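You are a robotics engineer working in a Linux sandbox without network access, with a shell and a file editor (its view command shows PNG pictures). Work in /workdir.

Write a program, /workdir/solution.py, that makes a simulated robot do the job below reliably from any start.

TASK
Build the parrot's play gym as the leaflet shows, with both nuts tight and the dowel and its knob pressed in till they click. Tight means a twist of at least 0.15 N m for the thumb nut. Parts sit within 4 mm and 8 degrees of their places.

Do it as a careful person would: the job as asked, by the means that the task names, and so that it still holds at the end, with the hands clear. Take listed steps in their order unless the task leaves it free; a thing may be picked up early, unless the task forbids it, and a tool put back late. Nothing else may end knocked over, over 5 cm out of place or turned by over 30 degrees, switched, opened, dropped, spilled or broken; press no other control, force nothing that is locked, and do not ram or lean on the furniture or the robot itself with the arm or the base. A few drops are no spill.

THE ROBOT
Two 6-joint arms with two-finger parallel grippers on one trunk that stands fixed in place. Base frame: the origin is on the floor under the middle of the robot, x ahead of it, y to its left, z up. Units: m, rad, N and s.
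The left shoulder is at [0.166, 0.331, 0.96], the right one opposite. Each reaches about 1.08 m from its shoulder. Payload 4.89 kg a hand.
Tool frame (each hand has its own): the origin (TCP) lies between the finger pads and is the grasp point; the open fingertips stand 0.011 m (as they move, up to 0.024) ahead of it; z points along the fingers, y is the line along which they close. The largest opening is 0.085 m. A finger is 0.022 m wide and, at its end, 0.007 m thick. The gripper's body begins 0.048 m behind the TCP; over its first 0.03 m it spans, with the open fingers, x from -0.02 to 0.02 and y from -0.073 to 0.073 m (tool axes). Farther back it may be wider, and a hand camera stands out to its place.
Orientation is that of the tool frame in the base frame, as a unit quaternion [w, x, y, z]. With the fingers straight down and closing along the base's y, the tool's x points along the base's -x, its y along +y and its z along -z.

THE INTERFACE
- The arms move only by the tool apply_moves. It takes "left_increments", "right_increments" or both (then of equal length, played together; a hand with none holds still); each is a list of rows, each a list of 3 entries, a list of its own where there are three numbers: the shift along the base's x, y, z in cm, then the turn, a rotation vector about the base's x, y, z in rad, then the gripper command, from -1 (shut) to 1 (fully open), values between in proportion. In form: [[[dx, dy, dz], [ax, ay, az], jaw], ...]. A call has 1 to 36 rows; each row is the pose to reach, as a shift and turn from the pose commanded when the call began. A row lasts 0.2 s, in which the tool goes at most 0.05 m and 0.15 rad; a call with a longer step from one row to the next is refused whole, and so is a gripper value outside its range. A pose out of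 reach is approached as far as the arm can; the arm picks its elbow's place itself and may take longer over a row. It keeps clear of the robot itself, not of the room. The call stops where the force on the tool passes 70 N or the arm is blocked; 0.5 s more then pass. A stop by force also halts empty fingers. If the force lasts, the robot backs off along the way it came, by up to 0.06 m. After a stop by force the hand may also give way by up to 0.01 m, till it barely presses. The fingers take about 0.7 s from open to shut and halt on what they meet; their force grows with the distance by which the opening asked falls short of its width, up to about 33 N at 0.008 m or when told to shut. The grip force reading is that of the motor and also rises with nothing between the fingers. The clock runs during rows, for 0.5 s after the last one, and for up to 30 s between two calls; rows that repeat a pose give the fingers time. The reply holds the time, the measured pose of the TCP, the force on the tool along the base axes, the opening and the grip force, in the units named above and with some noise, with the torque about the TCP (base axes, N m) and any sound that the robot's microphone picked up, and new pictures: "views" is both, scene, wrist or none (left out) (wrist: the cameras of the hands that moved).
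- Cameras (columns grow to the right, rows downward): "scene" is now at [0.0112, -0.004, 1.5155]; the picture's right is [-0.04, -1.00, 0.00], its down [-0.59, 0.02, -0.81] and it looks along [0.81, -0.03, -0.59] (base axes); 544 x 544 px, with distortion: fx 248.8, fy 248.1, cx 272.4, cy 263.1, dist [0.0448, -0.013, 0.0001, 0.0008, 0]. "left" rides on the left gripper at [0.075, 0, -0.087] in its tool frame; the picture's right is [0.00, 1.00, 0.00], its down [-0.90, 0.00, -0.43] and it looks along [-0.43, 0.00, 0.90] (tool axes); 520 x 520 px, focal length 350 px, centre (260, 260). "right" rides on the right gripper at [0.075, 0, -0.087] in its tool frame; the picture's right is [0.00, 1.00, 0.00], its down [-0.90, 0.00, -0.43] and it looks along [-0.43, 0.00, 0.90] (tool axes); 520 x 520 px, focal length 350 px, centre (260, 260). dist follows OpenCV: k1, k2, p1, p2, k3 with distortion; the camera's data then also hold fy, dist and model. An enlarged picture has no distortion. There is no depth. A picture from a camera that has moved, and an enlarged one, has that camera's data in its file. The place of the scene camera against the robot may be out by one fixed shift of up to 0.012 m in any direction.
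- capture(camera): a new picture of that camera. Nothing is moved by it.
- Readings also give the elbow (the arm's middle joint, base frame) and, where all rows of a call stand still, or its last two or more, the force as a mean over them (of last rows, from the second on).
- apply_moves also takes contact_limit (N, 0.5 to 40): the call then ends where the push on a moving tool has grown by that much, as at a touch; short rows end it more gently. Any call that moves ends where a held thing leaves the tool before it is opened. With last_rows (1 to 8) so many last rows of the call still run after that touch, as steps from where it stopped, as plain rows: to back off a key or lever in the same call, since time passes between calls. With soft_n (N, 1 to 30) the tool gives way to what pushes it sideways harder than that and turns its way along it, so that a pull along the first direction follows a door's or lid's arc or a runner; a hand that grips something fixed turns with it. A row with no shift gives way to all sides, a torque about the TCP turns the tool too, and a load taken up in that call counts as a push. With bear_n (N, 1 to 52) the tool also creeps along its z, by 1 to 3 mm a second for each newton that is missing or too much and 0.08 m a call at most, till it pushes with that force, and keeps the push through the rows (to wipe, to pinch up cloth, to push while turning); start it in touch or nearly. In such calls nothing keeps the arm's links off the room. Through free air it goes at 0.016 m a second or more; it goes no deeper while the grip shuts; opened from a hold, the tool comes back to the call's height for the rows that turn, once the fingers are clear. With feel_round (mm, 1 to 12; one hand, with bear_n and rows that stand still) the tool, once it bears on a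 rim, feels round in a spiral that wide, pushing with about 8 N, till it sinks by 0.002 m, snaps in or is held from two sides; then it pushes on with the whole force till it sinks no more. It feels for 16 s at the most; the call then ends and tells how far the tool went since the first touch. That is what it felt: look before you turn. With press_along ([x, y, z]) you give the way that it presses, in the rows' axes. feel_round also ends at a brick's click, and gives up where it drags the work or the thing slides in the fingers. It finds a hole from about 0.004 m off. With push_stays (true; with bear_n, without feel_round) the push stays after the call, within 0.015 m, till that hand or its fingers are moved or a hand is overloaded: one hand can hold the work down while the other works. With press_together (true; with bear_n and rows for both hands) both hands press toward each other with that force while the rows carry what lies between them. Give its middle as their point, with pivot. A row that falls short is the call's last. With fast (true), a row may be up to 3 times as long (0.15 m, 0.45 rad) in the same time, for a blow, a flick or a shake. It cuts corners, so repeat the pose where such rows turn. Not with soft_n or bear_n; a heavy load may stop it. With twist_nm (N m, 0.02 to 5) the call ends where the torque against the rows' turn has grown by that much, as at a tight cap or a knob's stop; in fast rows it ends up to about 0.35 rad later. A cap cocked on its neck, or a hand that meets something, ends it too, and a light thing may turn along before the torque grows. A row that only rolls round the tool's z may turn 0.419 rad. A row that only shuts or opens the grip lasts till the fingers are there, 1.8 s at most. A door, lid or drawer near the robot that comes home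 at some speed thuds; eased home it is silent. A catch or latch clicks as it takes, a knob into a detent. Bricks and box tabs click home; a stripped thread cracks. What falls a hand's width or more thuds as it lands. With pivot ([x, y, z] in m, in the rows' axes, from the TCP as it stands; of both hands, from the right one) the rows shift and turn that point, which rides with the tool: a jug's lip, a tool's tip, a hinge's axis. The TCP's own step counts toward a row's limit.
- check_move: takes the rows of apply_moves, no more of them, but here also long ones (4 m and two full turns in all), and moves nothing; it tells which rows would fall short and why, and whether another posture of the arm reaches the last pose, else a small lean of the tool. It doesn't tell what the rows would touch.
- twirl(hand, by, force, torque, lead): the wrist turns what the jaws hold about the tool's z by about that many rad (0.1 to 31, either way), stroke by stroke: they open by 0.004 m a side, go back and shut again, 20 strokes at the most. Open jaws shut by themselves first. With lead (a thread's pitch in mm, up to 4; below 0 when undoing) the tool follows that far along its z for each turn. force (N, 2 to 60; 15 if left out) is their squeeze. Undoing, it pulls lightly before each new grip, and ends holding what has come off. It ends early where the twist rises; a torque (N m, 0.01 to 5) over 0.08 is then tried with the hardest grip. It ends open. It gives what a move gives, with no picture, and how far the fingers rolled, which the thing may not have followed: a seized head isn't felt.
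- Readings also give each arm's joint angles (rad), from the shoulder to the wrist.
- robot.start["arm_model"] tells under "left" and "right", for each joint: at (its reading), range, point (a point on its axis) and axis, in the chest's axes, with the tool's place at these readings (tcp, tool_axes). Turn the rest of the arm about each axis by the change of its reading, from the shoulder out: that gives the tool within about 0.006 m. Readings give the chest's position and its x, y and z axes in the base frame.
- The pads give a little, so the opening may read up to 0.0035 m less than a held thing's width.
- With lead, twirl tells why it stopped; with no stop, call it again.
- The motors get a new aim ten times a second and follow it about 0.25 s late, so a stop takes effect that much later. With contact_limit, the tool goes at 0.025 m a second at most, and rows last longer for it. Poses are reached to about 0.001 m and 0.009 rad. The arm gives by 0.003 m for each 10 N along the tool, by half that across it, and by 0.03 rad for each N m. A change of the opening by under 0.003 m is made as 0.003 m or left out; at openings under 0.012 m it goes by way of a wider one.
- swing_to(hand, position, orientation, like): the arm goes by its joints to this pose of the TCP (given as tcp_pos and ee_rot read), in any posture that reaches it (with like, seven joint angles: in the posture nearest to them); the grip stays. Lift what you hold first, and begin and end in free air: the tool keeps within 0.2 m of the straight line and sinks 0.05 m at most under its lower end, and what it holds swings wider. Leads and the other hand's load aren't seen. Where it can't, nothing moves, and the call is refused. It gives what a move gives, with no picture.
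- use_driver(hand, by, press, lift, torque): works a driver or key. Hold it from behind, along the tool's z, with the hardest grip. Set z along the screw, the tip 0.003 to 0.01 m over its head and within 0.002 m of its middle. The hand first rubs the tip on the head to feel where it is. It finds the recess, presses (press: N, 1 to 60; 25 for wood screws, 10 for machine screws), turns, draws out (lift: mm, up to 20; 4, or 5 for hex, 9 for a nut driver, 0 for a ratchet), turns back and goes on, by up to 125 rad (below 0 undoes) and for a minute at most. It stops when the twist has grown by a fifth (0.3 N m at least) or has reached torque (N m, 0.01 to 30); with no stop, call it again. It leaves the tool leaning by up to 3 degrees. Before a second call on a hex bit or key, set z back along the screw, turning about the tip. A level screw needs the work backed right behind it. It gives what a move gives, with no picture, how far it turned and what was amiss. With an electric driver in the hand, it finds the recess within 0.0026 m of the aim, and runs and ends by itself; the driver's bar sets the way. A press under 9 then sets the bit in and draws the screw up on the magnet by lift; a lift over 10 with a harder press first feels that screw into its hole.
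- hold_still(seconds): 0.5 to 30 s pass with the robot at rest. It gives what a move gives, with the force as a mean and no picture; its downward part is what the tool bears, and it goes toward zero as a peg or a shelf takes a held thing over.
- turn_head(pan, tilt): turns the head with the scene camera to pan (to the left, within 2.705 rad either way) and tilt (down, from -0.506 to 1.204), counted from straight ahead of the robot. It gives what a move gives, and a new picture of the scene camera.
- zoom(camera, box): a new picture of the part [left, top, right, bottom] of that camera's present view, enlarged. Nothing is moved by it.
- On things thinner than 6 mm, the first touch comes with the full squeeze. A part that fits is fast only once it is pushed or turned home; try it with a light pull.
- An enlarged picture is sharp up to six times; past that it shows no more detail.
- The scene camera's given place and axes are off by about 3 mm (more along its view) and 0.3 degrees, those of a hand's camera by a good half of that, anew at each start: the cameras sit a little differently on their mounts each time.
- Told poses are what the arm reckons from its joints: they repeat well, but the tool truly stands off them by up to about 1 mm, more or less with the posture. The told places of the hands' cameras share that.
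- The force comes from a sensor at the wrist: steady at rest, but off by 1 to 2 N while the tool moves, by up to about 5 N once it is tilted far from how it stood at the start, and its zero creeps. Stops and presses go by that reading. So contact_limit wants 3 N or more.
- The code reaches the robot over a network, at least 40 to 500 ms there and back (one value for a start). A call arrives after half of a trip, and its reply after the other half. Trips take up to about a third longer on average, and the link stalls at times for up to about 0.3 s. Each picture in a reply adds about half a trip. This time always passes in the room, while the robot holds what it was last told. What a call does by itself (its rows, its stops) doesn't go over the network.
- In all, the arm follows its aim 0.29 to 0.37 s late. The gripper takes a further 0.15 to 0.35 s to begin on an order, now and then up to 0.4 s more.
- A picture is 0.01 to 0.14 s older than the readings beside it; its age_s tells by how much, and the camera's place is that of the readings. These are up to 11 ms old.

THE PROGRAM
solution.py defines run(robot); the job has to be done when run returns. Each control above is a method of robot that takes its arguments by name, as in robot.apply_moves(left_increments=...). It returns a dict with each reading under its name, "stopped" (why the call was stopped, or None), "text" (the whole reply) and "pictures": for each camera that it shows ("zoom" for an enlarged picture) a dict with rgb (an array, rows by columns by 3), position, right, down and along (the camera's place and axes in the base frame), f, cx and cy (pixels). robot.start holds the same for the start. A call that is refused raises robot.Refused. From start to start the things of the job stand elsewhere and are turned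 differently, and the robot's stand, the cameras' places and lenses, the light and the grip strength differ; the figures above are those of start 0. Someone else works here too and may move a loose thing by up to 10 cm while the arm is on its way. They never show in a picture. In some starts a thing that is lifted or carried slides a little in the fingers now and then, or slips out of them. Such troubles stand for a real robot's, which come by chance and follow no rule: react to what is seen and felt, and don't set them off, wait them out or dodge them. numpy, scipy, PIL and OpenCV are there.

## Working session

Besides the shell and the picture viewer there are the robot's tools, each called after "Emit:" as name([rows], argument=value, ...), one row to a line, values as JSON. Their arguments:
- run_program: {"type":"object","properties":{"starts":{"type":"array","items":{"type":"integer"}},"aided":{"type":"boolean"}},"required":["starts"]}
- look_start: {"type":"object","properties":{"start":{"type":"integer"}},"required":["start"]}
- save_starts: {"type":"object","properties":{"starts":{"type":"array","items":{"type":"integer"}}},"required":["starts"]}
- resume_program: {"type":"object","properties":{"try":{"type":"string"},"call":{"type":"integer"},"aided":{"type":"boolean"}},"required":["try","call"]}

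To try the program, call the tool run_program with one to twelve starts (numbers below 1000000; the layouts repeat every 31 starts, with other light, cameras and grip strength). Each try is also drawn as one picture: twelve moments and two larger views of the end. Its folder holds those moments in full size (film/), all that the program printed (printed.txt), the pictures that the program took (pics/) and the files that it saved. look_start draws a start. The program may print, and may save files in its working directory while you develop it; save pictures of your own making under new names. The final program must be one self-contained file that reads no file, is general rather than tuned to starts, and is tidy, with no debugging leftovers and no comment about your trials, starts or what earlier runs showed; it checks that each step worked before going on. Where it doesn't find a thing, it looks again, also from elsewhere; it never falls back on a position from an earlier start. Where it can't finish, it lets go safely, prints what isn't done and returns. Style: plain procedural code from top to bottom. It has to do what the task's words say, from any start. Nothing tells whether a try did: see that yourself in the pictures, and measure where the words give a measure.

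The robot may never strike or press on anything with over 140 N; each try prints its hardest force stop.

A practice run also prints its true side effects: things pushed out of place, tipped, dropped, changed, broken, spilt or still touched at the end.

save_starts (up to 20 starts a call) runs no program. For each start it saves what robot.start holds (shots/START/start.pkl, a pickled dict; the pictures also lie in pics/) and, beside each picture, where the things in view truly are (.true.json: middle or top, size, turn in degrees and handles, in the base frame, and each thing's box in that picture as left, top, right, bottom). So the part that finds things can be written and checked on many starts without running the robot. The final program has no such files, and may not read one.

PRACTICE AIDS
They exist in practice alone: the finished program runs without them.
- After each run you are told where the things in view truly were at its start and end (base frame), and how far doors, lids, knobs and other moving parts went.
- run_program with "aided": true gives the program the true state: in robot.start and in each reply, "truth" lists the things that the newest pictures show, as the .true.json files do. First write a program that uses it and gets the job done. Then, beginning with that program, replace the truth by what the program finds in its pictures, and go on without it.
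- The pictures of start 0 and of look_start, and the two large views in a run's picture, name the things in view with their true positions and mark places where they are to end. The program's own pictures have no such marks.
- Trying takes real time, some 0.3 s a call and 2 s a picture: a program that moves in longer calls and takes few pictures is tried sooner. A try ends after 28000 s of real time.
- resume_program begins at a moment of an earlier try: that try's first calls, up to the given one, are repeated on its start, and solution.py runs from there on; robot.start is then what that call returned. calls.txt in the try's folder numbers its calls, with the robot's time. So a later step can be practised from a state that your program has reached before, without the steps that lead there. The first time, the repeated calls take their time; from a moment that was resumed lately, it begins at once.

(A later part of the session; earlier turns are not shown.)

```bash
cd /workdir; cat src/70_planning.py
```

```text
# ---------------------------------------------------------------- choosing grips

@functools.lru_cache(maxsize=None)
def grips(kind_name):
    """The ways to hold a kind of part: tool poses in the part's frame, their widths and their costs."""
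    shape, found = shapes()[kind_name], []
    aside = 2 if kind_name == "nut" else 7           # a nut's knurled rim creeps off the edge of a pad
    offsets = np.array(list(itertools.product((0, -aside, aside), [0], (3.5, 5, 7, 11, 17))))
    pad = box(np.arange(-10, 11, 2.5), (1, -1), -np.arange(1, 37, 2.5))
    for point, closing, width, extra in KINDS[kind_name]["pinches"]:
        down = unit(closing * closing[2] - Z) if abs(closing[2]) < 1 else X
        for angle in range(-180, 180, 10):
            start = frame(np.cross(closing, down), closing, down, np.array(point) * MM) @ spin(Y, angle)
            touch, bite = [depth_outside(shape, apply(start, (offsets[:, None] + pad * [1, y, 1]).reshape(-1, 3) * MM))
                           .min(1).reshape(len(offsets), -1) < 0 for y in (width / 2 - 0.4, width / 2 + 0.9)]
            for offset, touched in zip(offsets[~bite.any(1)], touch[~bite.any(1)]):
                if touched.sum() >= 4:
                    spread = np.sqrt(pad[touched][:, [0, 2]].var(0).sum())
                    found.append((start @ pose(offset * MM - Z * reach_of_tips(width * MM)), width * MM,
                                  extra + 4 / (spread + 0.5) + 0.03 * abs(offset[0]) + 1.5 / offset[2]))
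    return [np.array(column) for column in zip(*found)]


def grips_of(name):
    """The ways to hold a part; while it is held, only the one."""
    thing = THINGS[name]
    if thing["hand"] is None:
        return grips(thing["kind"])
    return inverse(thing["in_hand"])[None], np.array([thing["width"]]), np.zeros(1)


def pose_costs(hand, at, lift, longest=MAX_STRETCH - 0.002):
    """How awkward tool poses are, from which the tool must also rise by lift; inf where out of reach."""
    stance = posture(hand, at)
    stretch = np.maximum(stance["stretch"], posture(hand, shifted(at, Z * lift))["stretch"])
    tilt = np.degrees(np.arccos(np.clip(-at[..., 2, 2], -1, 1)))
    cost = ((tilt / 50) ** 2 + np.maximum(0, stretch - 0.775) / 0.04 + 0.15 * np.abs(stance["roll"])
            + 0.8 * np.maximum(0, at[..., 2, 0]))
    return np.where((stretch < longest) & (tilt < 76), cost, np.inf)


def foreseen(name, meanwhile=True):
    """What will stand about when this part's turn comes; with meanwhile, also what stands about until then."""
    earlier = [part for part in ORDER[:ORDER.index(name)] if not THINGS[part]["done"]]
    return (solids([name] + ([] if meanwhile else earlier))
            + [(THINGS[part]["shape"], seat_pose(part), 0.0) for part in earlier])


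def site(name, T, lift, others, skew=0, gap=FINGER_GAP):
    """A pose among other solids at which the part is to be taken or left, with a first cost of each grip and turn.

    With a skew (degrees) the fingers come down that far askew, and turn the part as they close."""
    thing, (held, widths, _) = THINGS[name], grips_of(name)
    gripped, gap = turned(T, Z * np.radians(skew), apply(T, thing["shape"]["middle"])), gap + 0.6 * MM * abs(skew)
    flips = KINDS[thing["kind"]]["flips"][:None if lean(T) > 45 or thing["hand"] else 1]
    at = np.vstack([gripped @ KINDS[thing["kind"]]["turns"] @ flip for flip in flips])[None] @ held[:, None]
    lowest = (at[..., 2, 3] + reach_of_tips(widths)[:, None] * at[..., 2, 2] - 0.011 * np.abs(at[..., 2, 0])
              - ((widths[:, None] + gap) / 2 + 0.007) * np.abs(at[..., 2, 1]))
    floor = apply(T, thing["shape"]["cloud"])[:, 2].min()
    if thing["kind"] in ("perch", "rung"):
        floor = level_under(at[..., :3, 3] + 0.02 * at[..., :3, 2])
    over_floor = (lowest - floor) / MM
    lowest_tip, longest = (-4, MAX_STRETCH + 0.001) if thing["hand"] else (1.5, MAX_STRETCH - 0.002)
    usable = (over_floor > lowest_tip) & (at[..., 2, 2] < -0.2)
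    costs = {hand: np.full(usable.shape, np.inf) for hand in HANDS}
    for hand in [thing["hand"]] if thing["hand"] else HANDS:
        costs[hand][usable] = pose_costs(hand, at[usable], lift, longest) + 0.5 * np.maximum(0, 2.5 - over_floor[usable])
    return dict(name=name, T=T, gripped=gripped, gap=gap, lift=lift, others=others, at=at, costs=costs, hovers={}, barred=0)


def way_out(hand, at, opening, part, others, spare=AMPLE_ROOM):
    """A clear way for the open hand from the part: the pose where it ends and its clearance."""
    best = (None, 0.0)
    for way in (-at[:3, 2], unit(Z - at[:3, 2]), Z):
        least = spare
        for distance in np.arange(0.012, 0.2, 0.012):
            U = shifted(at, way * distance)
            least = hand_room(hand, U, opening, others, least) if in_reach(hand, U) else 0.0
            if least <= best[1] or min(room(shape, U, part, 2 * MM) for shape in hand_shapes(in_mm(opening))) < 2 * MM:
                break
            if distance > 0.03 and all(hand_room(hand, U, o, part + others, 0.01) >= 0.01 for o in (0.0, opening)):
                best = U, least
                break
        if best[1] >= spare:
            break
    return best


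def access(hand, place, at, width):
    """For the tool pose at which a part is held at a site: where the empty hand hovers, and the least clearance."""
    opening, others, shape = width + place["gap"], place["others"], THINGS[place["name"]]["shape"]
    part, gripped = [(shape, place["T"], 0.0)], [(shape, place["gripped"], 0.0)]
    if (room(hand_shapes(in_mm(width))[1], at, gripped, 2 * MM) < 2 * MM
            or min(room(piece, at, part, 2 * MM) for piece in hand_shapes(in_mm(opening))) < 2 * MM):
        return None, 0.0
    spare = hand_room(hand, at, opening, others, AMPLE_ROOM)
    for height in np.linspace(0, place["lift"], int(place["lift"] / 0.015) + 2):
        if spare > LEAST_ROOM:
            spare = hand_room(hand, shifted(at, Z * height), width, others, spare)
    return way_out(hand, at, opening, part, others, spare) if spare > LEAST_ROOM else (None, 0.0)


def check_site(place, hand, grip, turn):
    """Add to a first cost what the lack of room makes of it."""
    hover, spare = access(hand, place, place["at"][grip, turn], grips_of(place["name"])[1][grip])
    place["hovers"][hand, grip, turn] = hover
    place["barred"] += hover is None
    place["costs"][hand][grip, turn] += (AMPLE_ROOM - spare) / (3 * MM) if spare > LEAST_ROOM else np.inf


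def totals(source, target):
    own = grips_of(source["name"])[2]
    return np.array([own + source["costs"][hand].min(1) + target["costs"][hand].min(1) for hand in HANDS])


def choose_grip(source, target, patience=8000):
    """The best hand and grip to bring the part from one site to the other, or None."""
    _, widths, own = grips_of(source["name"])
    total, best = totals(source, target), None
    for count in range(patience):
        side, grip = np.unravel_index(total.argmin(), total.shape)
        if total[side, grip] >= (best["cost"] - 0.01 * count if best else np.inf):
            break
        hand = HANDS[side]
        keys = [(hand, grip, place["costs"][hand][grip].argmin()) for place in (source, target)]
        unchecked = [(place, key) for place, key in zip((source, target), keys) if key not in place["hovers"]]
        if unchecked:
            place, key = max(unchecked[::-1], key=lambda pair: pair[0]["barred"])
            check_site(place, *key)
            total[side, grip] = own[grip] + source["costs"][hand][grip].min() + target["costs"][hand][grip].min()
        else:
            best = dict(hand=hand, cost=total[side, grip], width=widths[grip], source=source, target=target,
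                        hover=source["hovers"][keys[0]], take=source["at"][keys[0][1:]],
                        leave=target["at"][keys[1][1:]])
    return best


def elbow_room(points, others):
    """How far the points lie, seen from above, from the table's edge and the other solids; on the base, from its rim."""
    spare = np.array([cv2.pointPolygonTest(JOB["table outline"], tuple(point[:2]), True) - 0.03 for point in points])
    for shape, T, _ in others:
        rim = cv2.convexHull(apply(T, shape["cloud"])[:, :2].astype(np.float32))
        apart = np.array([-cv2.pointPolygonTest(rim, tuple(point[:2]), True) for point in points])
        spare = np.minimum(spare, np.abs(apart) if shape is shapes()["base"] else apart)
    return spare


def free_spots(name, others, count):
    """Roomy places on the table or on the bare base, where both hands can get at a part."""
    spots = box(np.arange(0.6, 0.95, 0.025), np.arange(-0.35, 0.36, 0.025), [0])
    spots[:, 2] = level_under(spots)
    spare, base = np.where(from_cup_holes(spots) < 0.025, 0, elbow_room(spots, others)), THINGS["base"]
    if THINGS[name]["shape"]["size"] < SMALL:
        holes = apply(base["T"], base["shape"]["points"][base["shape"]["owner"] < 0])
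        spare = np.minimum(spare, np.linalg.norm(spots[:, None, :2] - holes[:, :2], axis=2).min(1) + 0.005)
    far = np.hypot(spots[:, 0] - 0.06, np.abs(spots[:, 1]) + 0.42)
    worth, chosen = np.where(spare > 0.022, np.minimum(spare, 0.045) - 0.12 * far, -np.inf), []
    while len(chosen) < count and worth.max() > -np.inf:
        chosen.append(spots[worth.argmax()])
        worth[np.linalg.norm(spots - chosen[-1], axis=1) < 0.06] = -np.inf
    return chosen


def rest_sites(name, start):
    """Sites at which the part, taken from the pose start, can be laid down for a while."""
    thing, others = THINGS[name], foreseen(name)
    if name == "perch":
        for y in (-0.02, 0.01, -0.06):
            T = THINGS["base"]["T"] @ pose((-0.07, y, BASE_TOP * MM)) @ spin(Z, 90)
            if room(thing["shape"], shifted(T, Z * 0.006), others, 0.005) >= 0.005:
                yield site(name, T, LIFT_OFF, others)
    rests = resting(thing)[1:] if thing["kind"] in ("post", "dowel") else [
        way for way in resting(thing) if lean(way[0]) < lean(start) + 45]
    for spot, (rest, period) in itertools.product(free_spots(name, others, 12 if thing["kind"] == "side" else 6), rests):
        for yaw in np.arange(0, period or 1, 30):
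            T = pose(spot) @ spin(Z, yaw) @ rest
            feet = apply(T, thing["shape"]["cloud"])
            steady = (level_under(feet) == spot[2]).all() and all(on_table(p, 0.03) for p in feet[::1 + len(feet) // 40])
            if steady and room(thing["shape"], shifted(T, Z * 0.008), others, 0.007) >= 0.007:
                yield site(name, T, LIFT_OFF, others)


def seat_pose(name, height=0.0, offset=0 * X):
    """Where the part belongs, raised by a height and set off, going by how the base and its mates truly stand."""
    thing, base = THINGS[name], THINGS["base"]["T"]
    T = base @ shifted(thing["seat"], Z * height + offset)
    mates = [THINGS[mate] for mate in thing["mates"]]
    if not mates or not all(mate["done"] for mate in mates):
        return T
    anchors = [(thing["seat"][0, 3], mate["seat"][1, 3], thing["seat"][2, 3] + height) for mate in mates]
    found = np.array([apply(mate["T"] @ inverse(mate["seat"]), anchor) for mate, anchor in zip(mates, anchors)])
    yaw = np.degrees(np.arctan2(*(found[0] - found[-1])[1::-1])) - 90 if len(mates) > 1 else heading(T)
    return pose([*found.mean(0)[:2], T[2, 3]] + offset) @ spin(Z, yaw)


def best_first(places, bound):
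    """The most promising of the sites in turn, going by a bound on their cost that rises as grips are ruled out."""
    places = list(places)
    for _ in range(min(30, len(places))):
        place = places.pop(np.argmin([bound(place) for place in places]))
        if bound(place) == np.inf:
            return
        yield place


def plan_detour(name, source, seat, best=None):
    """A plan that lays the part down where a better grip can be had, if that beats the best so far."""
    def bound(rest):
        return totals(source, rest).min() + totals(rest, seat).min()

    for rest in best_first(rest_sites(name, source["T"]), bound):
        if best and bound(rest) >= best["cost"] - (not best["final"]):
            break
        first = choose_grip(source, rest, 800)
        second = first and choose_grip(rest, seat, 800)
        if second and (best is None or first["cost"] + second["cost"] < best["cost"]):
            best = dict(first, final=False, cost=first["cost"] + second["cost"])
    return best


def plan_shift(name, source=None):
    """A plan that lays the part down in the open; unless it is held already, at a place from where there is a way on."""
    def bound(rest):
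        return totals(source or rest, rest).min() + lean(rest["T"]) / 12 + 3 * rest["T"][0, 2]

    seat, rests = seat_site(name), best_first(rest_sites(name, THINGS[name]["T"]), bound)
    for plan in itertools.islice(filter(None, (choose_grip(source or rest, rest, 800) for rest in rests)), 10):
        if not source or choose_grip(plan["target"], seat) or plan_detour(name, plan["target"], seat):
            return dict(plan, final=False)
    return None


def seat_site(name):
    """The part's seat as a site; a nut's grip has to leave the arm a good swing clockwise."""
    seat = site(name, seat_pose(name), THINGS[name]["entry"] + HOVER, foreseen(name, meanwhile=False))
    for costs in seat["costs"].values() if THINGS[name]["kind"] == "nut" else ():
        ahead = np.cumprod([np.roll(costs < np.inf, k, axis=1) for k in range(8)], axis=0).sum(0)
        costs[:] = np.where(ahead > 3, costs + 0.25 * (8 - ahead), np.inf)
    return seat


def source_site(name, others):
    thing = THINGS[name]
    return site(name, thing["T"], thing["entry"] + HOVER if thing["on"] else LIFT_OFF, others)


def plan_move(name, others, straight=True):
    """How to fetch the part from among these solids to its seat, or else to a place from where that can be done."""
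    source, seat = source_site(name, others), seat_site(name)
    best = choose_grip(source, seat) if straight else None
    best = best and dict(best, final=True)
    if best is None or best["cost"] > AWKWARD:
        best = plan_detour(name, source, seat, best)
    return best


def plan_askew(name):
    """A plan that brings a loose part into the open although the fingers have little room or can't get square to it."""
    thing, others = THINGS[name], solids([name])
    for skew in () if thing["on"] else (0, 15, -15, 30, -30, 40, -40, 50, -50):
        source = site(name, thing["T"], LIFT_OFF, others, skew, FINGER_GAP if skew else 0.004)
        free = not skew or all(room(thing["shape"], shifted(T, Z * 3 * MM), others, MM) >= MM
                               for T in line(thing["T"], source["gripped"]))
        plan = free and choose_grip(source, source, 800) and plan_shift(name, source)
        if plan:
            return plan
    return None


def fingertip_presses(name):
    """Hands and tool poses with the shut fingertips just over the part's top and room to come down; the best first."""
    thing, others = THINGS[name], solids([name])
    shape, part = thing["shape"], [(thing["shape"], thing["T"], 0.0)]
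    skin, inner = apply(thing["T"], shape["skin"]), apply(thing["T"], (shape["skin"] + shape["cores"]) / 2)
    found = []
    for x, y, _ in inner[np.unique(np.round(inner[:, :2] / 0.012), axis=0, return_index=True)[1]]:
        top = np.array([x, y, skin[np.linalg.norm(skin[:, :2] - [x, y], axis=1) < 0.011, 2].max(initial=0.0) + 0.003])
        off_middle = np.linalg.norm((top - apply(thing["T"], shape["middle"]))[:2])
        for yaw, pitch in itertools.product(range(-180, 180, 30), (0, 20, 40, 55)):
            T = pointing(top, yaw, pitch) @ pose([-0.009 * (pitch > 0), 0, -reach_of_tips(0.0)])
            found += [(pose_costs(hand, T, LIFT_OFF) + off_middle / 0.015, hand, T) for hand in HANDS]
    return [(hand, T) for cost, hand, T in sorted(found, key=lambda press: press[0])[:1500] if cost < np.inf
            and all(hand_room(hand, shifted(T, Z * height), 0.0, near, LEAST_ROOM) >= LEAST_ROOM
                    for height, near in ((-0.004, others), (0.0, part), (LIFT_OFF, others)))]


def plan_drag(name):
    """A hand, a pose from which it presses on a loose part, and a shift that draws the part into the open; or None."""
    thing, others = THINGS[name], solids([name])
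    shape, start = thing["shape"], thing["T"]
    fixed = solids([part for part in ORDER if not THINGS[part]["on"]])
    skin = apply(start, shape["skin"][::1 + len(shape["skin"]) // 60])
    rolls = len(KINDS[thing["kind"]]["turns"]) == ROUND and 45 < lean(start) < 135
    length = unit(start[:3, 2] * [1, 1, 0]) if rolls else X
    rings = lathe([(distance, 0) for distance in (0.018, 0.04, 0.07, 0.1)], 24)
    shifts = rings[(np.abs(rings[:, 1]) < 0.019) | (not rolls)] @ [length, np.cross(Z, length), Z]

    def burden(shift):
        return (0.1 * np.linalg.norm(shift) + 0.3 * max(0.8, from_shoulders(skin + shift).mean())
                - np.minimum(elbow_room(skin + shift, others), 0.03).mean())

    worst, presses = burden(0 * X) - 0.002, fingertip_presses(name)
    for value, *shift in sorted((burden(shift), *shift) for shift in shifts):
        path = line(start, shifted(start, shift), 0.005)
        if value < worst and all(room(shape, shifted(T, Z * 0.004), fixed, MM) > -MM for T in path):
            for hand, at in presses[:150]:
                if all(in_reach(hand, T) and hand_room(hand, shifted(T, -0.004 * Z), 0.0, others, LEAST_ROOM) >= LEAST_ROOM
                       for T in line(at, shifted(at, shift), 0.008)[::-1]):
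                    return hand, at, np.array(shift)
    return None
```

```bash
cd /workdir; cat src/75_looking.py src/80_handling.py
```

```text
# ---------------------------------------------------------------- looking again

def sight(view, name):
    """Measure a thing anew about where it is believed to stand; False if it isn't there."""
    thing = THINGS[name]
    T, score = fit_near(name, thing["T"], view)
    if score < FOUND or farthest(thing["shape"], T, thing["T"]) > 0.004 and score < SURE:
        return False
    if thing["on"] == "rack":
        settle("rack", shifted(THINGS["rack"]["T"], (T - thing["T"])[:3, 3]))
    thing["T"] = T
    return True


def vantage(hand, points, suits):
    """Tool poses from which the hand's camera has the points in sight, along a line that suits; best first."""
    others, found, target = solids(), [], (points.min(0) + points.max(0)) / 2
    distance = 0.2 + 0.7 * np.linalg.norm(points - target, axis=1).max()
    for yaw, pitch, farther in itertools.product(range(-180, 180, 30), (-45, -25, 0, 20, 45), (0, 0.1)):
        T = viewpoint(hand, target, distance + farther, yaw, pitch)
        view = lens(hand, T)
        cost = pose_costs(hand, T, 0.0) + abs(pitch + 25) / 25 + 10 * farther
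        if cost < np.inf and suits(unit(target - view["T"][:3, 3])):
            found.append((cost + 12 * (1 - in_sight(view, points[::1 + len(points) // 40], others).mean()), T))
    return (T for _, T in sorted(found, key=lambda pair: pair[0])
            if hand_room(hand, T, FULL_OPENING, others, 0.025) >= 0.025)


def look_at(points, suits=np.any):
    """A hand's picture of some points, or None if neither hand can get one."""
    for hand in sorted(HANDS, key=lambda hand: (hand == "left") != (points[:, 1].mean() > 0)):
        for T in itertools.islice(vantage(hand, points, suits), 3) if held_by(hand) is None else ():
            park(other(hand))
            if route(hand, T):
                travel(hand, T)
                return look(hand, points, 0.06)
    return None


def telling(name, T, ray):
    """Whether a look along the ray tells how the part is tipped: a flat one has to show its face."""
    return THINGS[name]["kind"] != "side" or abs(ray @ T[:3, 1]) > 0.45


def look_round():
    """The head's pictures of the table with both arms out of the way, marked where they differ from the kept ones."""
    for hand in HANDS:
        park(hand)
    tiles = list(table_tiles())
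    for view, before in zip(tiles, JOB["tiles"]):
        change = np.log((blurred(view, 1)[0] + 6) / (blurred(before, 1)[0] + 6))
        changed = (np.abs(change - np.median(change, (0, 1))).max(2) > 0.09).astype(np.uint8)
        changed = cv2.morphologyEx(changed, cv2.MORPH_OPEN, np.ones((2, 2)))
        view["changed"] = cv2.morphologyEx(changed, cv2.MORPH_CLOSE, np.ones((13, 13))) > 0
    return tiles


def hidden_places(name):
    """Places on the table to search from above: first the last known one, then what the head can't see."""
    low, high = JOB["table outline"].min(0) + 0.05, JOB["table outline"].max(0) - 0.05
    spots = box(np.arange(low[0], min(high[0], 1.16), 0.02), np.arange(low[1], high[1], 0.02), [0])
    spots[:, 2] = level_under(spots) + 0.012
    others = solids([name])
    spots = spots[[all(near_depth(shape, T, spot[None], MM) > 0 for shape, T, _ in others) for spot in spots]]
    worth = np.where(in_sight(lens("scene"), spots, others), 0.03, 1.0)
    if THINGS[name]["last"] is not None:
        worth *= 1 + 20 * np.exp(-np.linalg.norm(spots[:, :2] - THINGS[name]["last"][:2, 3], axis=1) / 0.08)
    near = np.linalg.norm(spots[:, None, :2] - spots[:, :2], axis=2) < 0.11
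    for _ in range(14):
        best = (near @ worth).argmax()
        yield spots[near[best]]
        worth[near[best]] *= 0.01


def usual_places(name):
    """Where a lost part may be without lying loose: where it was, at its seat or in the rack."""
    thing = THINGS[name]
    if thing["last"] is None:
        return []
    period = KINDS[thing["kind"]]["rests"][0][1] if "dowel" in thing["mates"] else 0
    return ([thing["last"]] + [seat_pose(name, thing["stop"]) @ spin(Z, yaw) for yaw in np.arange(0, period or 1, 15)]
            + ([rack_pose(name)] if name in RACK_PLACES else []))


def confirm(name, guesses, first):
    """Check poses found in one view against a second view; the two together tell how high and how tipped it lies."""
    shape, others = THINGS[name]["shape"], solids([name])
    middle = apply(guesses[0], shape["middle"])
    ray = unit(middle - first["T"][:3, 3])
    second = look_at(apply(guesses[0], shape["skin"]), lambda way: way @ ray < 0.85 and telling(name, guesses[0], way))
    if second is None:
        return None, 0.0

    def level_fit(guess):
        T, score = fit_near(name, guess, second)
        U, first_score = fit_near(name, T, first)
        allowed = 0.004 if first["camera"] == "scene" else 0.002
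        return T, np.sqrt(score * first_score) + 0.07 - 40 * max(0.0, farthest(shape, T, U) - allowed)

    def free_fit(guess):
        T = refine(shape, guess, [first, second], MOVES, others, reaches=(5, 3, 2, 1.2, 0.7))[0]
        scores = [likeness(name, T, view, MOVES, [0.3 * MM] * 3 + [0.002] * 3)[1] for view in (first, second)]
        return T, np.sqrt(np.prod(scores)) * (apply(T, shape["cloud"])[:, 2].min() > JOB["table"] - 0.003)

    def free_fits(T, found_in, view):
        about, length = apply(T, shape["middle"]), T[:3, (shape["high"] - shape["low"]).argmax()]
        deeper = unit(about - found_in["T"][:3, 3])
        across = unit(np.cross(deeper, length))
        tipped = [turned(turned(T, length * roll, about), across * tip, about)
                  for tip in np.arange(-0.7, 0.7, 0.005 / shape["size"]) for roll in (0, -0.35, 0.35)]
        shifts, spans = np.c_[[deeper, length, across], np.zeros((3, 3))], (0.06, 0.2 * shape["size"], 0.003)
        return [free_fit(U) for U in search(shape, tipped, view, shifts, spans, 2 * MM, others, 4) + [T]]

    def borne_out(fits):
        return [(T, score) for T, score in fits if score > FOUND and own_outline(name, T, second) > 0]

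    if shape["size"] < 0.02:                         # which way round a small part lies is hard to tell from afar
        guesses = guesses + [turned(T, np.pi * Z, apply(T, shape["middle"])) for T in guesses if 45 < lean(T) < 135]
    fits = borne_out([level_fit(T) for T in guesses] + [fit for T in guesses for fit in free_fits(T, first, second)])
    if shape["size"] > SMALL and likeliest(fits)[1] < SURE + 0.1:
        fits += borne_out(free_fits(fit_leaning(second, name, middle)[0], second, first))
    return likeliest(fits)


def candidates(name, tiles):
    """Lists of (pose, likeness, view) for a part: from the head's pictures, then from above with the hands' cameras."""
    def lying(view):
        return [(*fit, view) for fit in find_in(view, name) + [likeness(name, T, view) for T in usual_places(name)]]

    yield [find for view in tiles for find in lying(view)]
    if THINGS[name]["shape"]["size"] > SMALL:
        yield [(*fit, view) for view in tiles for fit in find_leaning(view, name)]
    yield from map(lying, filter(None, map(look_at, hidden_places(name))))


def locate(name, tiles):
    """Search for a part until two views agree on its pose; False if it isn't found."""
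    thing = THINGS[name]
    thing.update(last=thing["last"] if thing["T"] is None else thing["T"], T=None, on=None, done=False, doubt=False,
                 sought=True)
    middle = thing["shape"]["middle"]
    for finds in candidates(name, tiles):
        finds = [find for find in finds if find[1] > 0.5 * FOUND and from_shoulders(apply(find[0], middle)) < 1.1]
        finds.sort(key=lambda find: -find[1] - 2 * own_outline(name, find[0], find[2]))
        fits = []
        while finds and len(fits) < 3 and likeliest(fits)[1] < SURE:
            best, _, view = finds[0]
            close = [np.linalg.norm(apply(T, middle) - apply(best, middle)) < 0.04 for T, _, _ in finds]
            fits.append(confirm(name, [find[0] for find, near in zip(finds, close) if near and find[2] is view][:3], view))
            finds = [find for find, near in zip(finds, close) if not near]
        T, score = likeliest(fits)
        if score > (SURE if thing["shape"]["size"] > SMALL else FOUND + 0.1):
            racked = name in RACK_PLACES and lean(T) < 15 and np.linalg.norm((T - rack_pose(name))[:3, 3]) < 0.012
            thing.update(T=T, sought=False, on="rack" if racked else "base" if over_seat(name, T) else None)
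            return True
    return False


def locate_board(name):
    """Find the base or the rack again, with all that stands on it, within a shove of where it was."""
    board = THINGS[name]
    riders = [part for part in ORDER if THINGS[part]["on"] == name and not THINGS[part]["hand"]]
    shape = loaded(name, {part: inverse(board["T"]) @ THINGS[part]["T"] for part in riders})
    view, others = look("scene", apply(board["T"], shape["cloud"]), 0.12), solids([name, *riders])
    shoves = np.arange(-0.1, 0.11, 0.05)
    guesses = [shifted(board["T"] @ spin(Z, yaw), shove) for yaw in range(-35, 36, 7) for shove in box(shoves, shoves, [0])]
    starts = search(shape, guesses, view, FLAT_MOVES, (0.026, 0.026, shape["size"] / 16), 3 * MM, others, 8)
    T, share = likeliest([refine(shape, T, [view], FLAT_MOVES, others, reaches=(5, 3, 2, 1.2, 0.7))[:2] for T in starts])
    if share < 0.5 and (riders or name == "base"):
        raise Mishap(f"the {name} is not to be seen")
    if share >= 0.5 and farthest(shape, T, board["T"]) > 0.005:
        settle(name, T)
    board["doubt"] = False


def has_moved(name, tiles):
    """Whether the head's pictures have changed where the thing stood, and no longer show it there."""
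    thing = THINGS[name]
    view, pixels = max(((view, outline(thing["shape"], thing["T"], view, solids([name]))["pixels"]) for view in tiles),
                       key=lambda pair: len(pair[1]))
    if len(pixels) < 15 or view["changed"][tuple(pixels.astype(int).T[::-1])].mean() < 0.3:
        return False
    T, score = fit_near(name, thing["T"], view)
    return score < (SURE if name in BOARDS else FOUND) or farthest(thing["shape"], T, thing["T"]) > 0.008


def knocked_out(name, tiles):
    """Whether a part that was built in is plainly seen lying elsewhere."""
    if THINGS[name]["kind"] not in ("rung", "cup") or not has_moved(name, tiles):
        return False
    T, score = likeliest([fit for view in tiles for fit in find_in(view, name)])
    return score > SURE and np.linalg.norm((T - THINGS[name]["T"])[:2, 3]) > 0.04


def take_stock(keep=False):
    """Look round, and find anew whatever is missing, in doubt or no longer where it was; may keep the pictures."""
    tiles = look_round()
    for name in BOARDS:
        if THINGS[name]["doubt"] or has_moved(name, tiles):
            locate_board(name)
    for name in ORDER:
        thing = THINGS[name]
        if thing["done"]:
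            thing["doubt"] = knocked_out(name, tiles)
        elif thing["T"] is not None and not (thing["hand"] or thing["on"] or thing["doubt"]):
            thing["doubt"] = has_moved(name, tiles)
    for name in ORDER:
        if THINGS[name]["doubt"] or THINGS[name]["T"] is None and not THINGS[name]["sought"]:
            locate(name, tiles)
    if keep:
        JOB["tiles"] = tiles


# ---------------------------------------------------------------- measuring at the seat

def fit_in_hand(view, name):
    """See how the part sits between the pads: as it was taken, slid, swung round as well, or the other way up."""
    thing, others = THINGS[name], solids()
    shape, start, closing, tcp = thing["shape"], view["tool"] @ thing["in_hand"], view["tool"][:3, 1], view["tool"][:3, 3]
    up = unit(Z - closing * closing[2])
    moves = np.kron(np.eye(2), [np.cross(closing, up), up, closing])[[0, 1, 5, 2, 3, 4]]

    def best_fit(guesses, trust, doubt, expected=start):
        fits = [(start, 0.0)]
        for T, share, count in (refine(shape, guess, [view], moves, others, trust) for guess in guesses):
            shift = apply(T @ inverse(expected), tcp) - tcp
            aside, rise = np.linalg.norm(shift - up * (shift @ up)), max(0.0, shift @ up)
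            fits.append((T, share * count / (count + 5) - doubt - 20 * aside - 30 * rise))
        return likeliest(fits)

    near = [start] + search(shape, [start], view, moves[[0, 3]], (0.003, 0.0015), 0.5 * MM, others)
    slid = [shifted(start, -up * drop) for drop in (-0.004, -0.002, *np.arange(0.002, 0.032, 0.0025))]
    fits = [best_fit(near, (1.2 * MM, 0.2 * MM, 0.003, 0.7 * MM, 0.003, 0.003), 0.0),
            best_fit(slid, (0.7 * MM, 2 * MM, 0.002, 0.7 * MM, 0.003, 0.003), 0.06)]
    for expected in (start, turned(start, np.pi * closing, apply(start, shape["middle"]))):
        if likeliest(fits)[1] < SURE:
            swung = [turned(shifted(expected, -up * drop), closing * angle, tcp)
                     for drop in np.arange(0, 0.03, 0.007) for angle in np.radians(np.arange(-45, 46, 3))]
            fits.append(best_fit(search(shape, swung, view, moves[:2], (0.006, 0.004), MM, others, 8),
                                 (4 * MM, 4 * MM, 0.05, 0.7 * MM, 0.02, 0.02), 0.15 + 0.05 * (expected is not start), expected))
    T = likeliest(fits)[0]
    thing.update(T=T, in_hand=inverse(view["tool"]) @ T)


def follow(shape, start, guesses, view, moves, others, trusts, reaches, price):
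    """The best fit from any of the guesses: with the start well trusted, or less so if that fits much better."""
    fits = [(refine(shape, start, [view], moves, others, trust, reaches, guess), doubt)
            for guess in [start] + guesses for trust, doubt in zip(trusts, (0.0, 0.1))]
    return max(fits, key=lambda pair: pair[0][1] - pair[1] - price * farthest(shape, pair[0][0], start))[0]


def fit_base(view, held=()):
    """Measure the base anew, as far as the view shows enough of it; False if it isn't where it was."""
    base, others = THINGS["base"], solids(["base"]) + list(held)
    shape, start, trust = base["shape"], base["T"], np.array([0.4 * MM, 0.4 * MM, 0.002])
    guesses = search(shape, [start], view, FLAT_MOVES, (0.009, 0.009, 0.004), 1.5 * MM, others)
    T, share, count = follow(shape, start, guesses, view, FLAT_MOVES, others, (trust, 6 * trust), (4, 2.5, 1.5, 0.8, 0.5), 10)
    base["doubt"] = count >= 60 and share <= 0.5 and refine(shape, T, [view], FLAT_MOVES, others, trust, [4])[1] < 0.75
    if count >= 60 and share > 0.5:
        settle("base", T)
    return not base["doubt"]


def fit_mate(view, name, held=()):
    """Measure how a built-in part stands and leans; the view's own error in height is fitted along and left out."""
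    thing, others = THINGS[name], solids([name]) + list(held)
    shape, start = thing["shape"], thing["T"]
    lever = start[:3, 3] - apply(start, shape["middle"])
    moves = np.r_[[np.r_[np.cross(lever, axis), axis] / np.linalg.norm(lever) for axis in (X, Y)], MOVES[:3]]
    guesses = search(shape, [start], view, moves[:2], (0.004, 0.004), 0.5 * MM, others)
    trusts = np.array([(0.5, 0.5, 0.5, 0.5, 0.3), (1.5, 1.5, 0.5, 0.5, 0.3)]) * MM
    T, share, count = follow(shape, start, guesses, view, moves, others, trusts, (2, 1.5, 1, 0.7, 0.5), 20)
    if count >= 20 and share > 0.4:
        thing["T"] = shifted(T, Z * (start - T)[2, 3])


def see_top(name):
    """Measure the leaning dowel from two sides, or its knob from above; returns how far the top stands off its place."""
    thing = THINGS[name]
    points, top = apply(thing["T"], thing["shape"]["skin"]), thing["shape"]["high"] * Z
    if name == "dowel":
        views = [look_at(points, lambda ray: abs(ray @ way) < 0.3 and ray[2] > -0.8) for way in (Y, X)]
        for view in filter(None, views * 2):
            fit_base(view)
            fit_mate(view, name)
    else:
        view = look_at(points, lambda ray: ray[2] < -0.9)
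        if view and fit_base(view):
            sight(view, name)
    return (apply(thing["T"], top) - apply(THINGS["base"]["T"] @ thing["seat"], top)) * [1, 1, 0]


def over_seat(name, T):
    """Whether the part, at this pose, is at its seat or on the way into it."""
    offset = (T - seat_pose(name))[:3, 3]
    return lean(T) < 10 and np.linalg.norm(offset[:2]) < 0.012 and offset[2] < THINGS[name]["entry"] + 0.004


def inspect(view, name):
    """Measure how a part sits at its seat; True if it is home, False if it is askew or isn't there."""
    thing = THINGS[name]
    fit_base(view)
    for mate in thing["mates"]:
        fit_mate(view, mate)
    seat, trust = seat_pose(name), (0.7 * MM, 0.7 * MM, 2 * MM, 0.02, 0.02, 0.03)
    guesses = [shifted(seat, Z * height) for height in np.arange(0, thing["entry"] + 0.006, 0.003)]
    if thing["kind"] == "side":                      # it can jam with one end of its tab on the slot's rim
        guesses += [turned(seat, angle * seat[:3, 1], apply(seat, 0.04 * np.sign(angle) * X))
                    for angle in (-0.15, -0.1, -0.05, 0.05, 0.1, 0.15)]
    fits = [likeness(name, T, view, MOVES, trust) for T in guesses + [T for T in [thing["T"]] if T is not None]]
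    T, score = max(fits, key=lambda fit: fit[1] + 0.05 * (fit is fits[0]))
    if score < FOUND:
        thing.update(last=seat, T=None, on=None)
        return False
    home = abs(T[2, 3] - seat[2, 3]) < 2.8 * MM and np.linalg.norm(turn_between(T, seat)) < np.radians(6)
    thing.update(T=seat if home else T, on="base")
    return home


# ---------------------------------------------------------------- taking and placing

def feel_along(hand, poses, limit):
    """Run through poses until the tool meets something; True if it did."""
    return play(hand, poses, contact_limit=limit) is not None


def take(name, plan):
    """Pick the part up; False if it lies otherwise than was planned for."""
    hand, thing, source = plan["hand"], THINGS[name], plan["source"]
    opening = plan["width"] + source["gap"]
    JOB["jaw"][hand] = min(opening, JOB["jaw"][hand])
    travel(hand, plan["hover"])
    if not sight(look(hand), name):
        thing["doubt"] = THINGS[thing["on"] or name]["doubt"] = True
        raise Mishap(f"the {name} is not where it was")
    change = thing["T"] @ inverse(source["T"])
    at, hover = change @ plan["take"], change @ plan["hover"]
    if gap_between(at, plan["take"]) > 0.04:
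        source = dict(source, T=thing["T"], gripped=change @ source["gripped"], others=solids([name]))
        if not in_reach(hand, at) or access(hand, source, at, plan["width"])[0] is None:
            return False
    JOB["jaw"][hand] = opening
    glide(hand, line(tool(hand), hover) + [hover] * 2)
    if not feel_along(hand, line(hover, at, 0.005) + [at], 7):
        set_jaw(hand, 0.0)
    width = float(reading(hand, "opening"))
    if JOB["jaw"][hand] == 0 and -0.004 < width - plan["width"] < 0.002:
        thing.update(hand=hand, width=width,
                     in_hand=inverse(tool(hand)) @ at @ inverse(plan["leave"]) @ plan["target"]["T"])
        if not feel_along(hand, line(at, shifted(at, Z * source["lift"]), 0.004), 18):
            thing["on"] = None
            return True
    thing.update(hand=None, doubt=True)
    set_jaw(hand, opening)
    go_straight(hand, hover)
    raise Mishap(f"the fingers did not get the {name} up")


def size_up(hand, name, built_in):
    """Measure the held part, and what it is to go onto, in one picture."""
    thing, view = THINGS[name], look(hand)
    fit_in_hand(view, name)
    held = [(thing["shape"], thing["T"], MM)]
    if built_in and not fit_base(view, held):
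        raise Mishap("the base is not where it was")
    for mate in thing["mates"] if built_in else ():
        fit_mate(view, mate, held)


def line_up(hand, name, goal, height, built_in):
    """Carry the part to a height over its goal, with a look on the way in case it has slid down."""
    thing = THINGS[name]
    travel(hand, drawn_in(hand, goal(height + SLIDE) @ inverse(thing["in_hand"])))
    size_up(hand, name, built_in)
    for allowed in (0.002, 0.002, 0.0025, 0.003):
        T = goal(height) @ inverse(thing["in_hand"])
        JOB["aim"][hand] = tool(hand)
        if not in_reach(hand, shifted(T, -0.003 * T[:3, 2])):
            raise Mishap(f"the {name} has shifted too far in the fingers")
        over = shifted(T, Z * max(0.0, tool(hand)[2, 3] - T[2, 3]) / 2)
        if feel_along(hand, line(tool(hand), over, 0.005) + line(over, T, 0.005) + [T], 6):
            go_straight(hand, shifted(tool(hand), Z * 0.015))
        size_up(hand, name, built_in)
        if farthest(thing["shape"], goal(height), thing["T"]) < allowed:
            return
    raise Mishap(f"the {name} cannot be lined up")


def lower(hand, name, goal, top, entry, limit):
    """Lower the part towards its goal until it meets something; returns how far it stays short."""
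    thing, heights, height = THINGS[name], [top, top], top
    while height > -4 * MM:
        height -= 1.3 * MM if height < 6 * MM or -5 * MM < height - entry < 3 * MM else 3.5 * MM
        heights.append(height)
    feel_along(hand, [goal(height) @ inverse(thing["in_hand"]) for height in heights], limit)
    return thing["T"][2, 3] - goal(0.0)[2, 3]


def let_go(hand, name):
    """Open the fingers and draw the hand away from the part."""
    thing = THINGS[name]
    thing.update(hand=None, last=thing["T"])
    opening = thing["width"] + FINGER_GAP
    set_jaw(hand, opening)
    away = way_out(hand, tool(hand), opening, [(thing["shape"], thing["T"], 0.0)], solids([name]))[0]
    go_straight(hand, shifted(tool(hand), -0.05 * tool(hand)[:3, 2]) if away is None else away, 0.012)


def lay_down(name, T):
    """Put the held part down at a resting pose."""
    thing, hand = THINGS[name], THINGS[name]["hand"]

    def goal(height):
        return shifted(T, Z * height)

    line_up(hand, name, goal, HOVER, False)
    lower(hand, name, goal, HOVER, 0.0, 3.5)
    let_go(hand, name)
    thing["T"] = T


def regard_as(name, plan):
    """Of the held part's like turns, go by the one that the plan has chosen."""
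    THINGS[name]["in_hand"] = inverse(plan["leave"]) @ plan["target"]["T"]
    check_hold(plan["hand"])


def put_aside(name):
    """Lay the held part down wherever its grip allows; False if that is nowhere."""
    plan = plan_shift(name)
    if plan:
        regard_as(name, plan)
        lay_down(name, plan["target"]["T"])
    return plan is not None


def set_down_as_held(name):
    """Lower the held part onto a free spot just as it hangs in the fingers, and let it topple if it will."""
    thing, hand = THINGS[name], THINGS[name]["hand"]
    cloud = apply(thing["T"], thing["shape"]["cloud"])
    foot = np.r_[cloud[:, :2].mean(0), cloud[:, 2].min()]
    spots = sorted(free_spots(name, solids(), 20), key=lambda spot: not on_table(spot, 1.5 * thing["shape"]["size"]))
    goals = (shifted(tool(hand), spot + 0.03 * Z - foot) for spot in spots)
    goal = next((T for T in goals if in_reach(hand, T) and route(hand, T, (0.016, 0.008))), None)
    if goal is None:
        raise Mishap(f"there is no place to lay the {name} down")
    travel(hand, goal)
    feel_along(hand, line(goal, shifted(goal, -0.035 * Z), 0.003), 4)
    let_go(hand, name)
    thing["doubt"] = True


def remoteness(T):
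    """How far the farther post stands from the shoulder on its side, with the base at the pose T."""
    return max(EASY_REACH, *from_shoulders(apply(T, np.c_[POST_HOLES, (0, 0)] * MM)))


def best_shift(cost, others):
    """A clear shift of the base that lowers the cost of its pose without crowding other things much; or None."""
    shape, start = THINGS["base"]["shape"], THINGS["base"]["T"]
    berth = max(MM, room(shape, start, others, 0.007) - MM)

    def burden(shift):
        T = shifted(start, shift)
        return cost(T) + 0.2 * np.linalg.norm(shift) - sum(room(shape, T, [solid], 0.025) for solid in others)

    shifts = [(burden(shift), *shift) for shift in box(np.arange(-0.1, 0.05, 0.01), np.arange(-0.08, 0.09, 0.01), [0])
              if cost(shifted(start, shift)) < cost(start) - 0.012]
    worst = burden(0 * X) - 0.008
    return next((np.array(shift) for value, *shift in sorted(shifts) if value < worst
                 and all(room(shape, T, others, berth) >= berth for T in line(start, shifted(start, shift), 0.008))), None)


def on_strip(pitch):
    """The tool pose with a fingertip in each of the base's two slots."""
    tips = np.array([*np.mean(LADDER_SLOTS, 0), BASE_TOP - 5.5 + 11 * np.sin(np.radians(pitch))]) * MM
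    return THINGS["base"]["T"] @ pointing(tips, 0, pitch) @ pose(-Z * reach_of_tips(STRIP))


def slide_base(cost):
    """Slide the base to a pose of less cost, held by the strip between its empty slots; False if that can't be done."""
    base, opening = THINGS["base"], STRIP + 0.0055
    riders = [name for name in ORDER if THINGS[name]["on"] == "base"]
    others = solids(["base", *riders])
    shift = None if any(THINGS[name]["kind"] == "side" for name in riders) else best_shift(cost, others)
    holds = [] if shift is None else [
        (pose_costs(hand, on_strip(pitch), 0.08), hand, pitch) for hand in HANDS for pitch in range(0, 40, 5)
        if all(in_reach(hand, T) and hand_room(hand, T, opening, others, 0.005) >= 0.005
               for T in line(on_strip(pitch), shifted(on_strip(pitch), shift), 0.015))]
    if not holds or min(holds)[0] == np.inf:
        return False
    _, hand, pitch = min(holds)
    JOB["jaw"][hand] = opening
    travel(hand, shifted(on_strip(pitch), Z * 0.04))
    if not fit_base(look(hand)):
        raise Mishap("the base is not where it was")
    go_straight(hand, shifted(on_strip(pitch), Z * 0.012), 0.01)
    feel_along(hand, line(tool(hand), on_strip(pitch), 0.002) + [on_strip(pitch)], 5)
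    set_jaw(hand, 0.0)
    at = tool(hand)
    if abs(reading(hand, "opening") - STRIP) < 0.004:
        feel_along(hand, line(at, shifted(at, shift), 0.004) + [shifted(at, shift)], 25)
        settle("base", shifted(base["T"], (tool(hand) - at)[:3, 3] * [1, 1, 0]))
    set_jaw(hand, opening)
    go_straight(hand, shifted(tool(hand), Z * 0.04), 0.01)
    if not fit_base(look(hand)):
        raise Mishap("the base has not come along")
    return True
```

```bash
cd /workdir; python dev/build.py; cat > dev/shadow.py <<'E'
import ast,sys
src=open('/workdir/solution.py').read(); t=ast.parse(src)
top={n.name for n in t.body if isinstance(n,(ast.FunctionDef,ast.ClassDef))}
import builtins
for f in t.body:
    if isinstance(f,ast.FunctionDef):
        loc=set()
        for n in ast.walk(f):
            if isinstance(n,ast.Name) and isinstance(n.ctx,ast.Store): loc.add(n.id)
            if isinstance(n,ast.arg): loc.add(n.arg)
            if isinstance(n,ast.FunctionDef) and n is not f: loc.add(n.name)
        s=loc&(top|set(dir(builtins)))
        if s: print(f.name,s)
for i,l in enumerate(src.split('\n'),1):
    if len(l)>120: print(i,len(l),end='; ')
E
python dev/shadow.py; echo; python dev/unused.py; python -m pyflakes solution.py 2>&1 | head; cat dev/ed.py; cat dev/build.py
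```

```text
2530 lines
slab {'outline'}
mouth {'outline'}
base_shape {'arc'}
hand_shapes {'lower'}
edge_offsets {'line'}
ways {'loaded'}
resting {'ways'}
largest_patch {'patches'}
359 121; 362 123; 379 123; 550 122; 555 121; 557 124; 885 121; 1049 121; 1061 123; 1097 125; 1104 122; 1241 127; 1262 121; 1265 121; 1266 125; 1272 121; 1287 121; 1405 121; 1406 124; 1477 121; 1512 121; 1516 121; 1560 121; 1645 123; 1799 123; 1816 124; 1818 121; 1869 122; 1890 128; 1907 126; 1928 121; 2121 123; 2216 123; 2232 125; 
unused {'run'}
shadows slab {'outline'}
shadows mouth {'outline'}
shadows base_shape {'arc'}
shadows hand_shapes {'lower'}
shadows edge_offsets {'line'}
shadows ways {'loaded'}
shadows resting {'ways'}
shadows largest_patch {'patches'}
long lines [1241, 1890, 1907]
python3.13: No module named pyflakes
def sub(f,a,b):
    f=f if '/' in f else __import__('glob').glob('/workdir/src/%s*'%f)[0]
    s=open(f).read(); assert s.count(a)==1,(f,s.count(a),a); open(f,'w').write(s.replace(a,b))
def redef(f,name,text):
    """replace the top-level function"""
    import re
    f=f if '/' in f else __import__('glob').glob('/workdir/src/%s*'%f)[0]
    s=open(f).read(); m=re.search(r'^def %s\(.*?(?=^(?:def |@|# ---|[A-Z_]+ =)|\Z)'%name,s,re.S|re.M); assert m,name
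    open(f,'w').write(s[:m.start()]+(text.strip('\n')+'\n\n\n' if text.strip() else '')+s[m.end():])
"""build.py [dev file ...] : writes solution.py from src/, with dev files appended."""
import glob, sys
text = "".join(open(f).read() for f in sorted(glob.glob('/workdir/src/*.py'))).rstrip() + "\n"
for f in sys.argv[1:]:
    text += "\n\n" + open(f).read()
open('/workdir/solution.py', 'w').write(text)
compile(text, 'solution.py', 'exec')
print(text.count("\n"), "lines")
```

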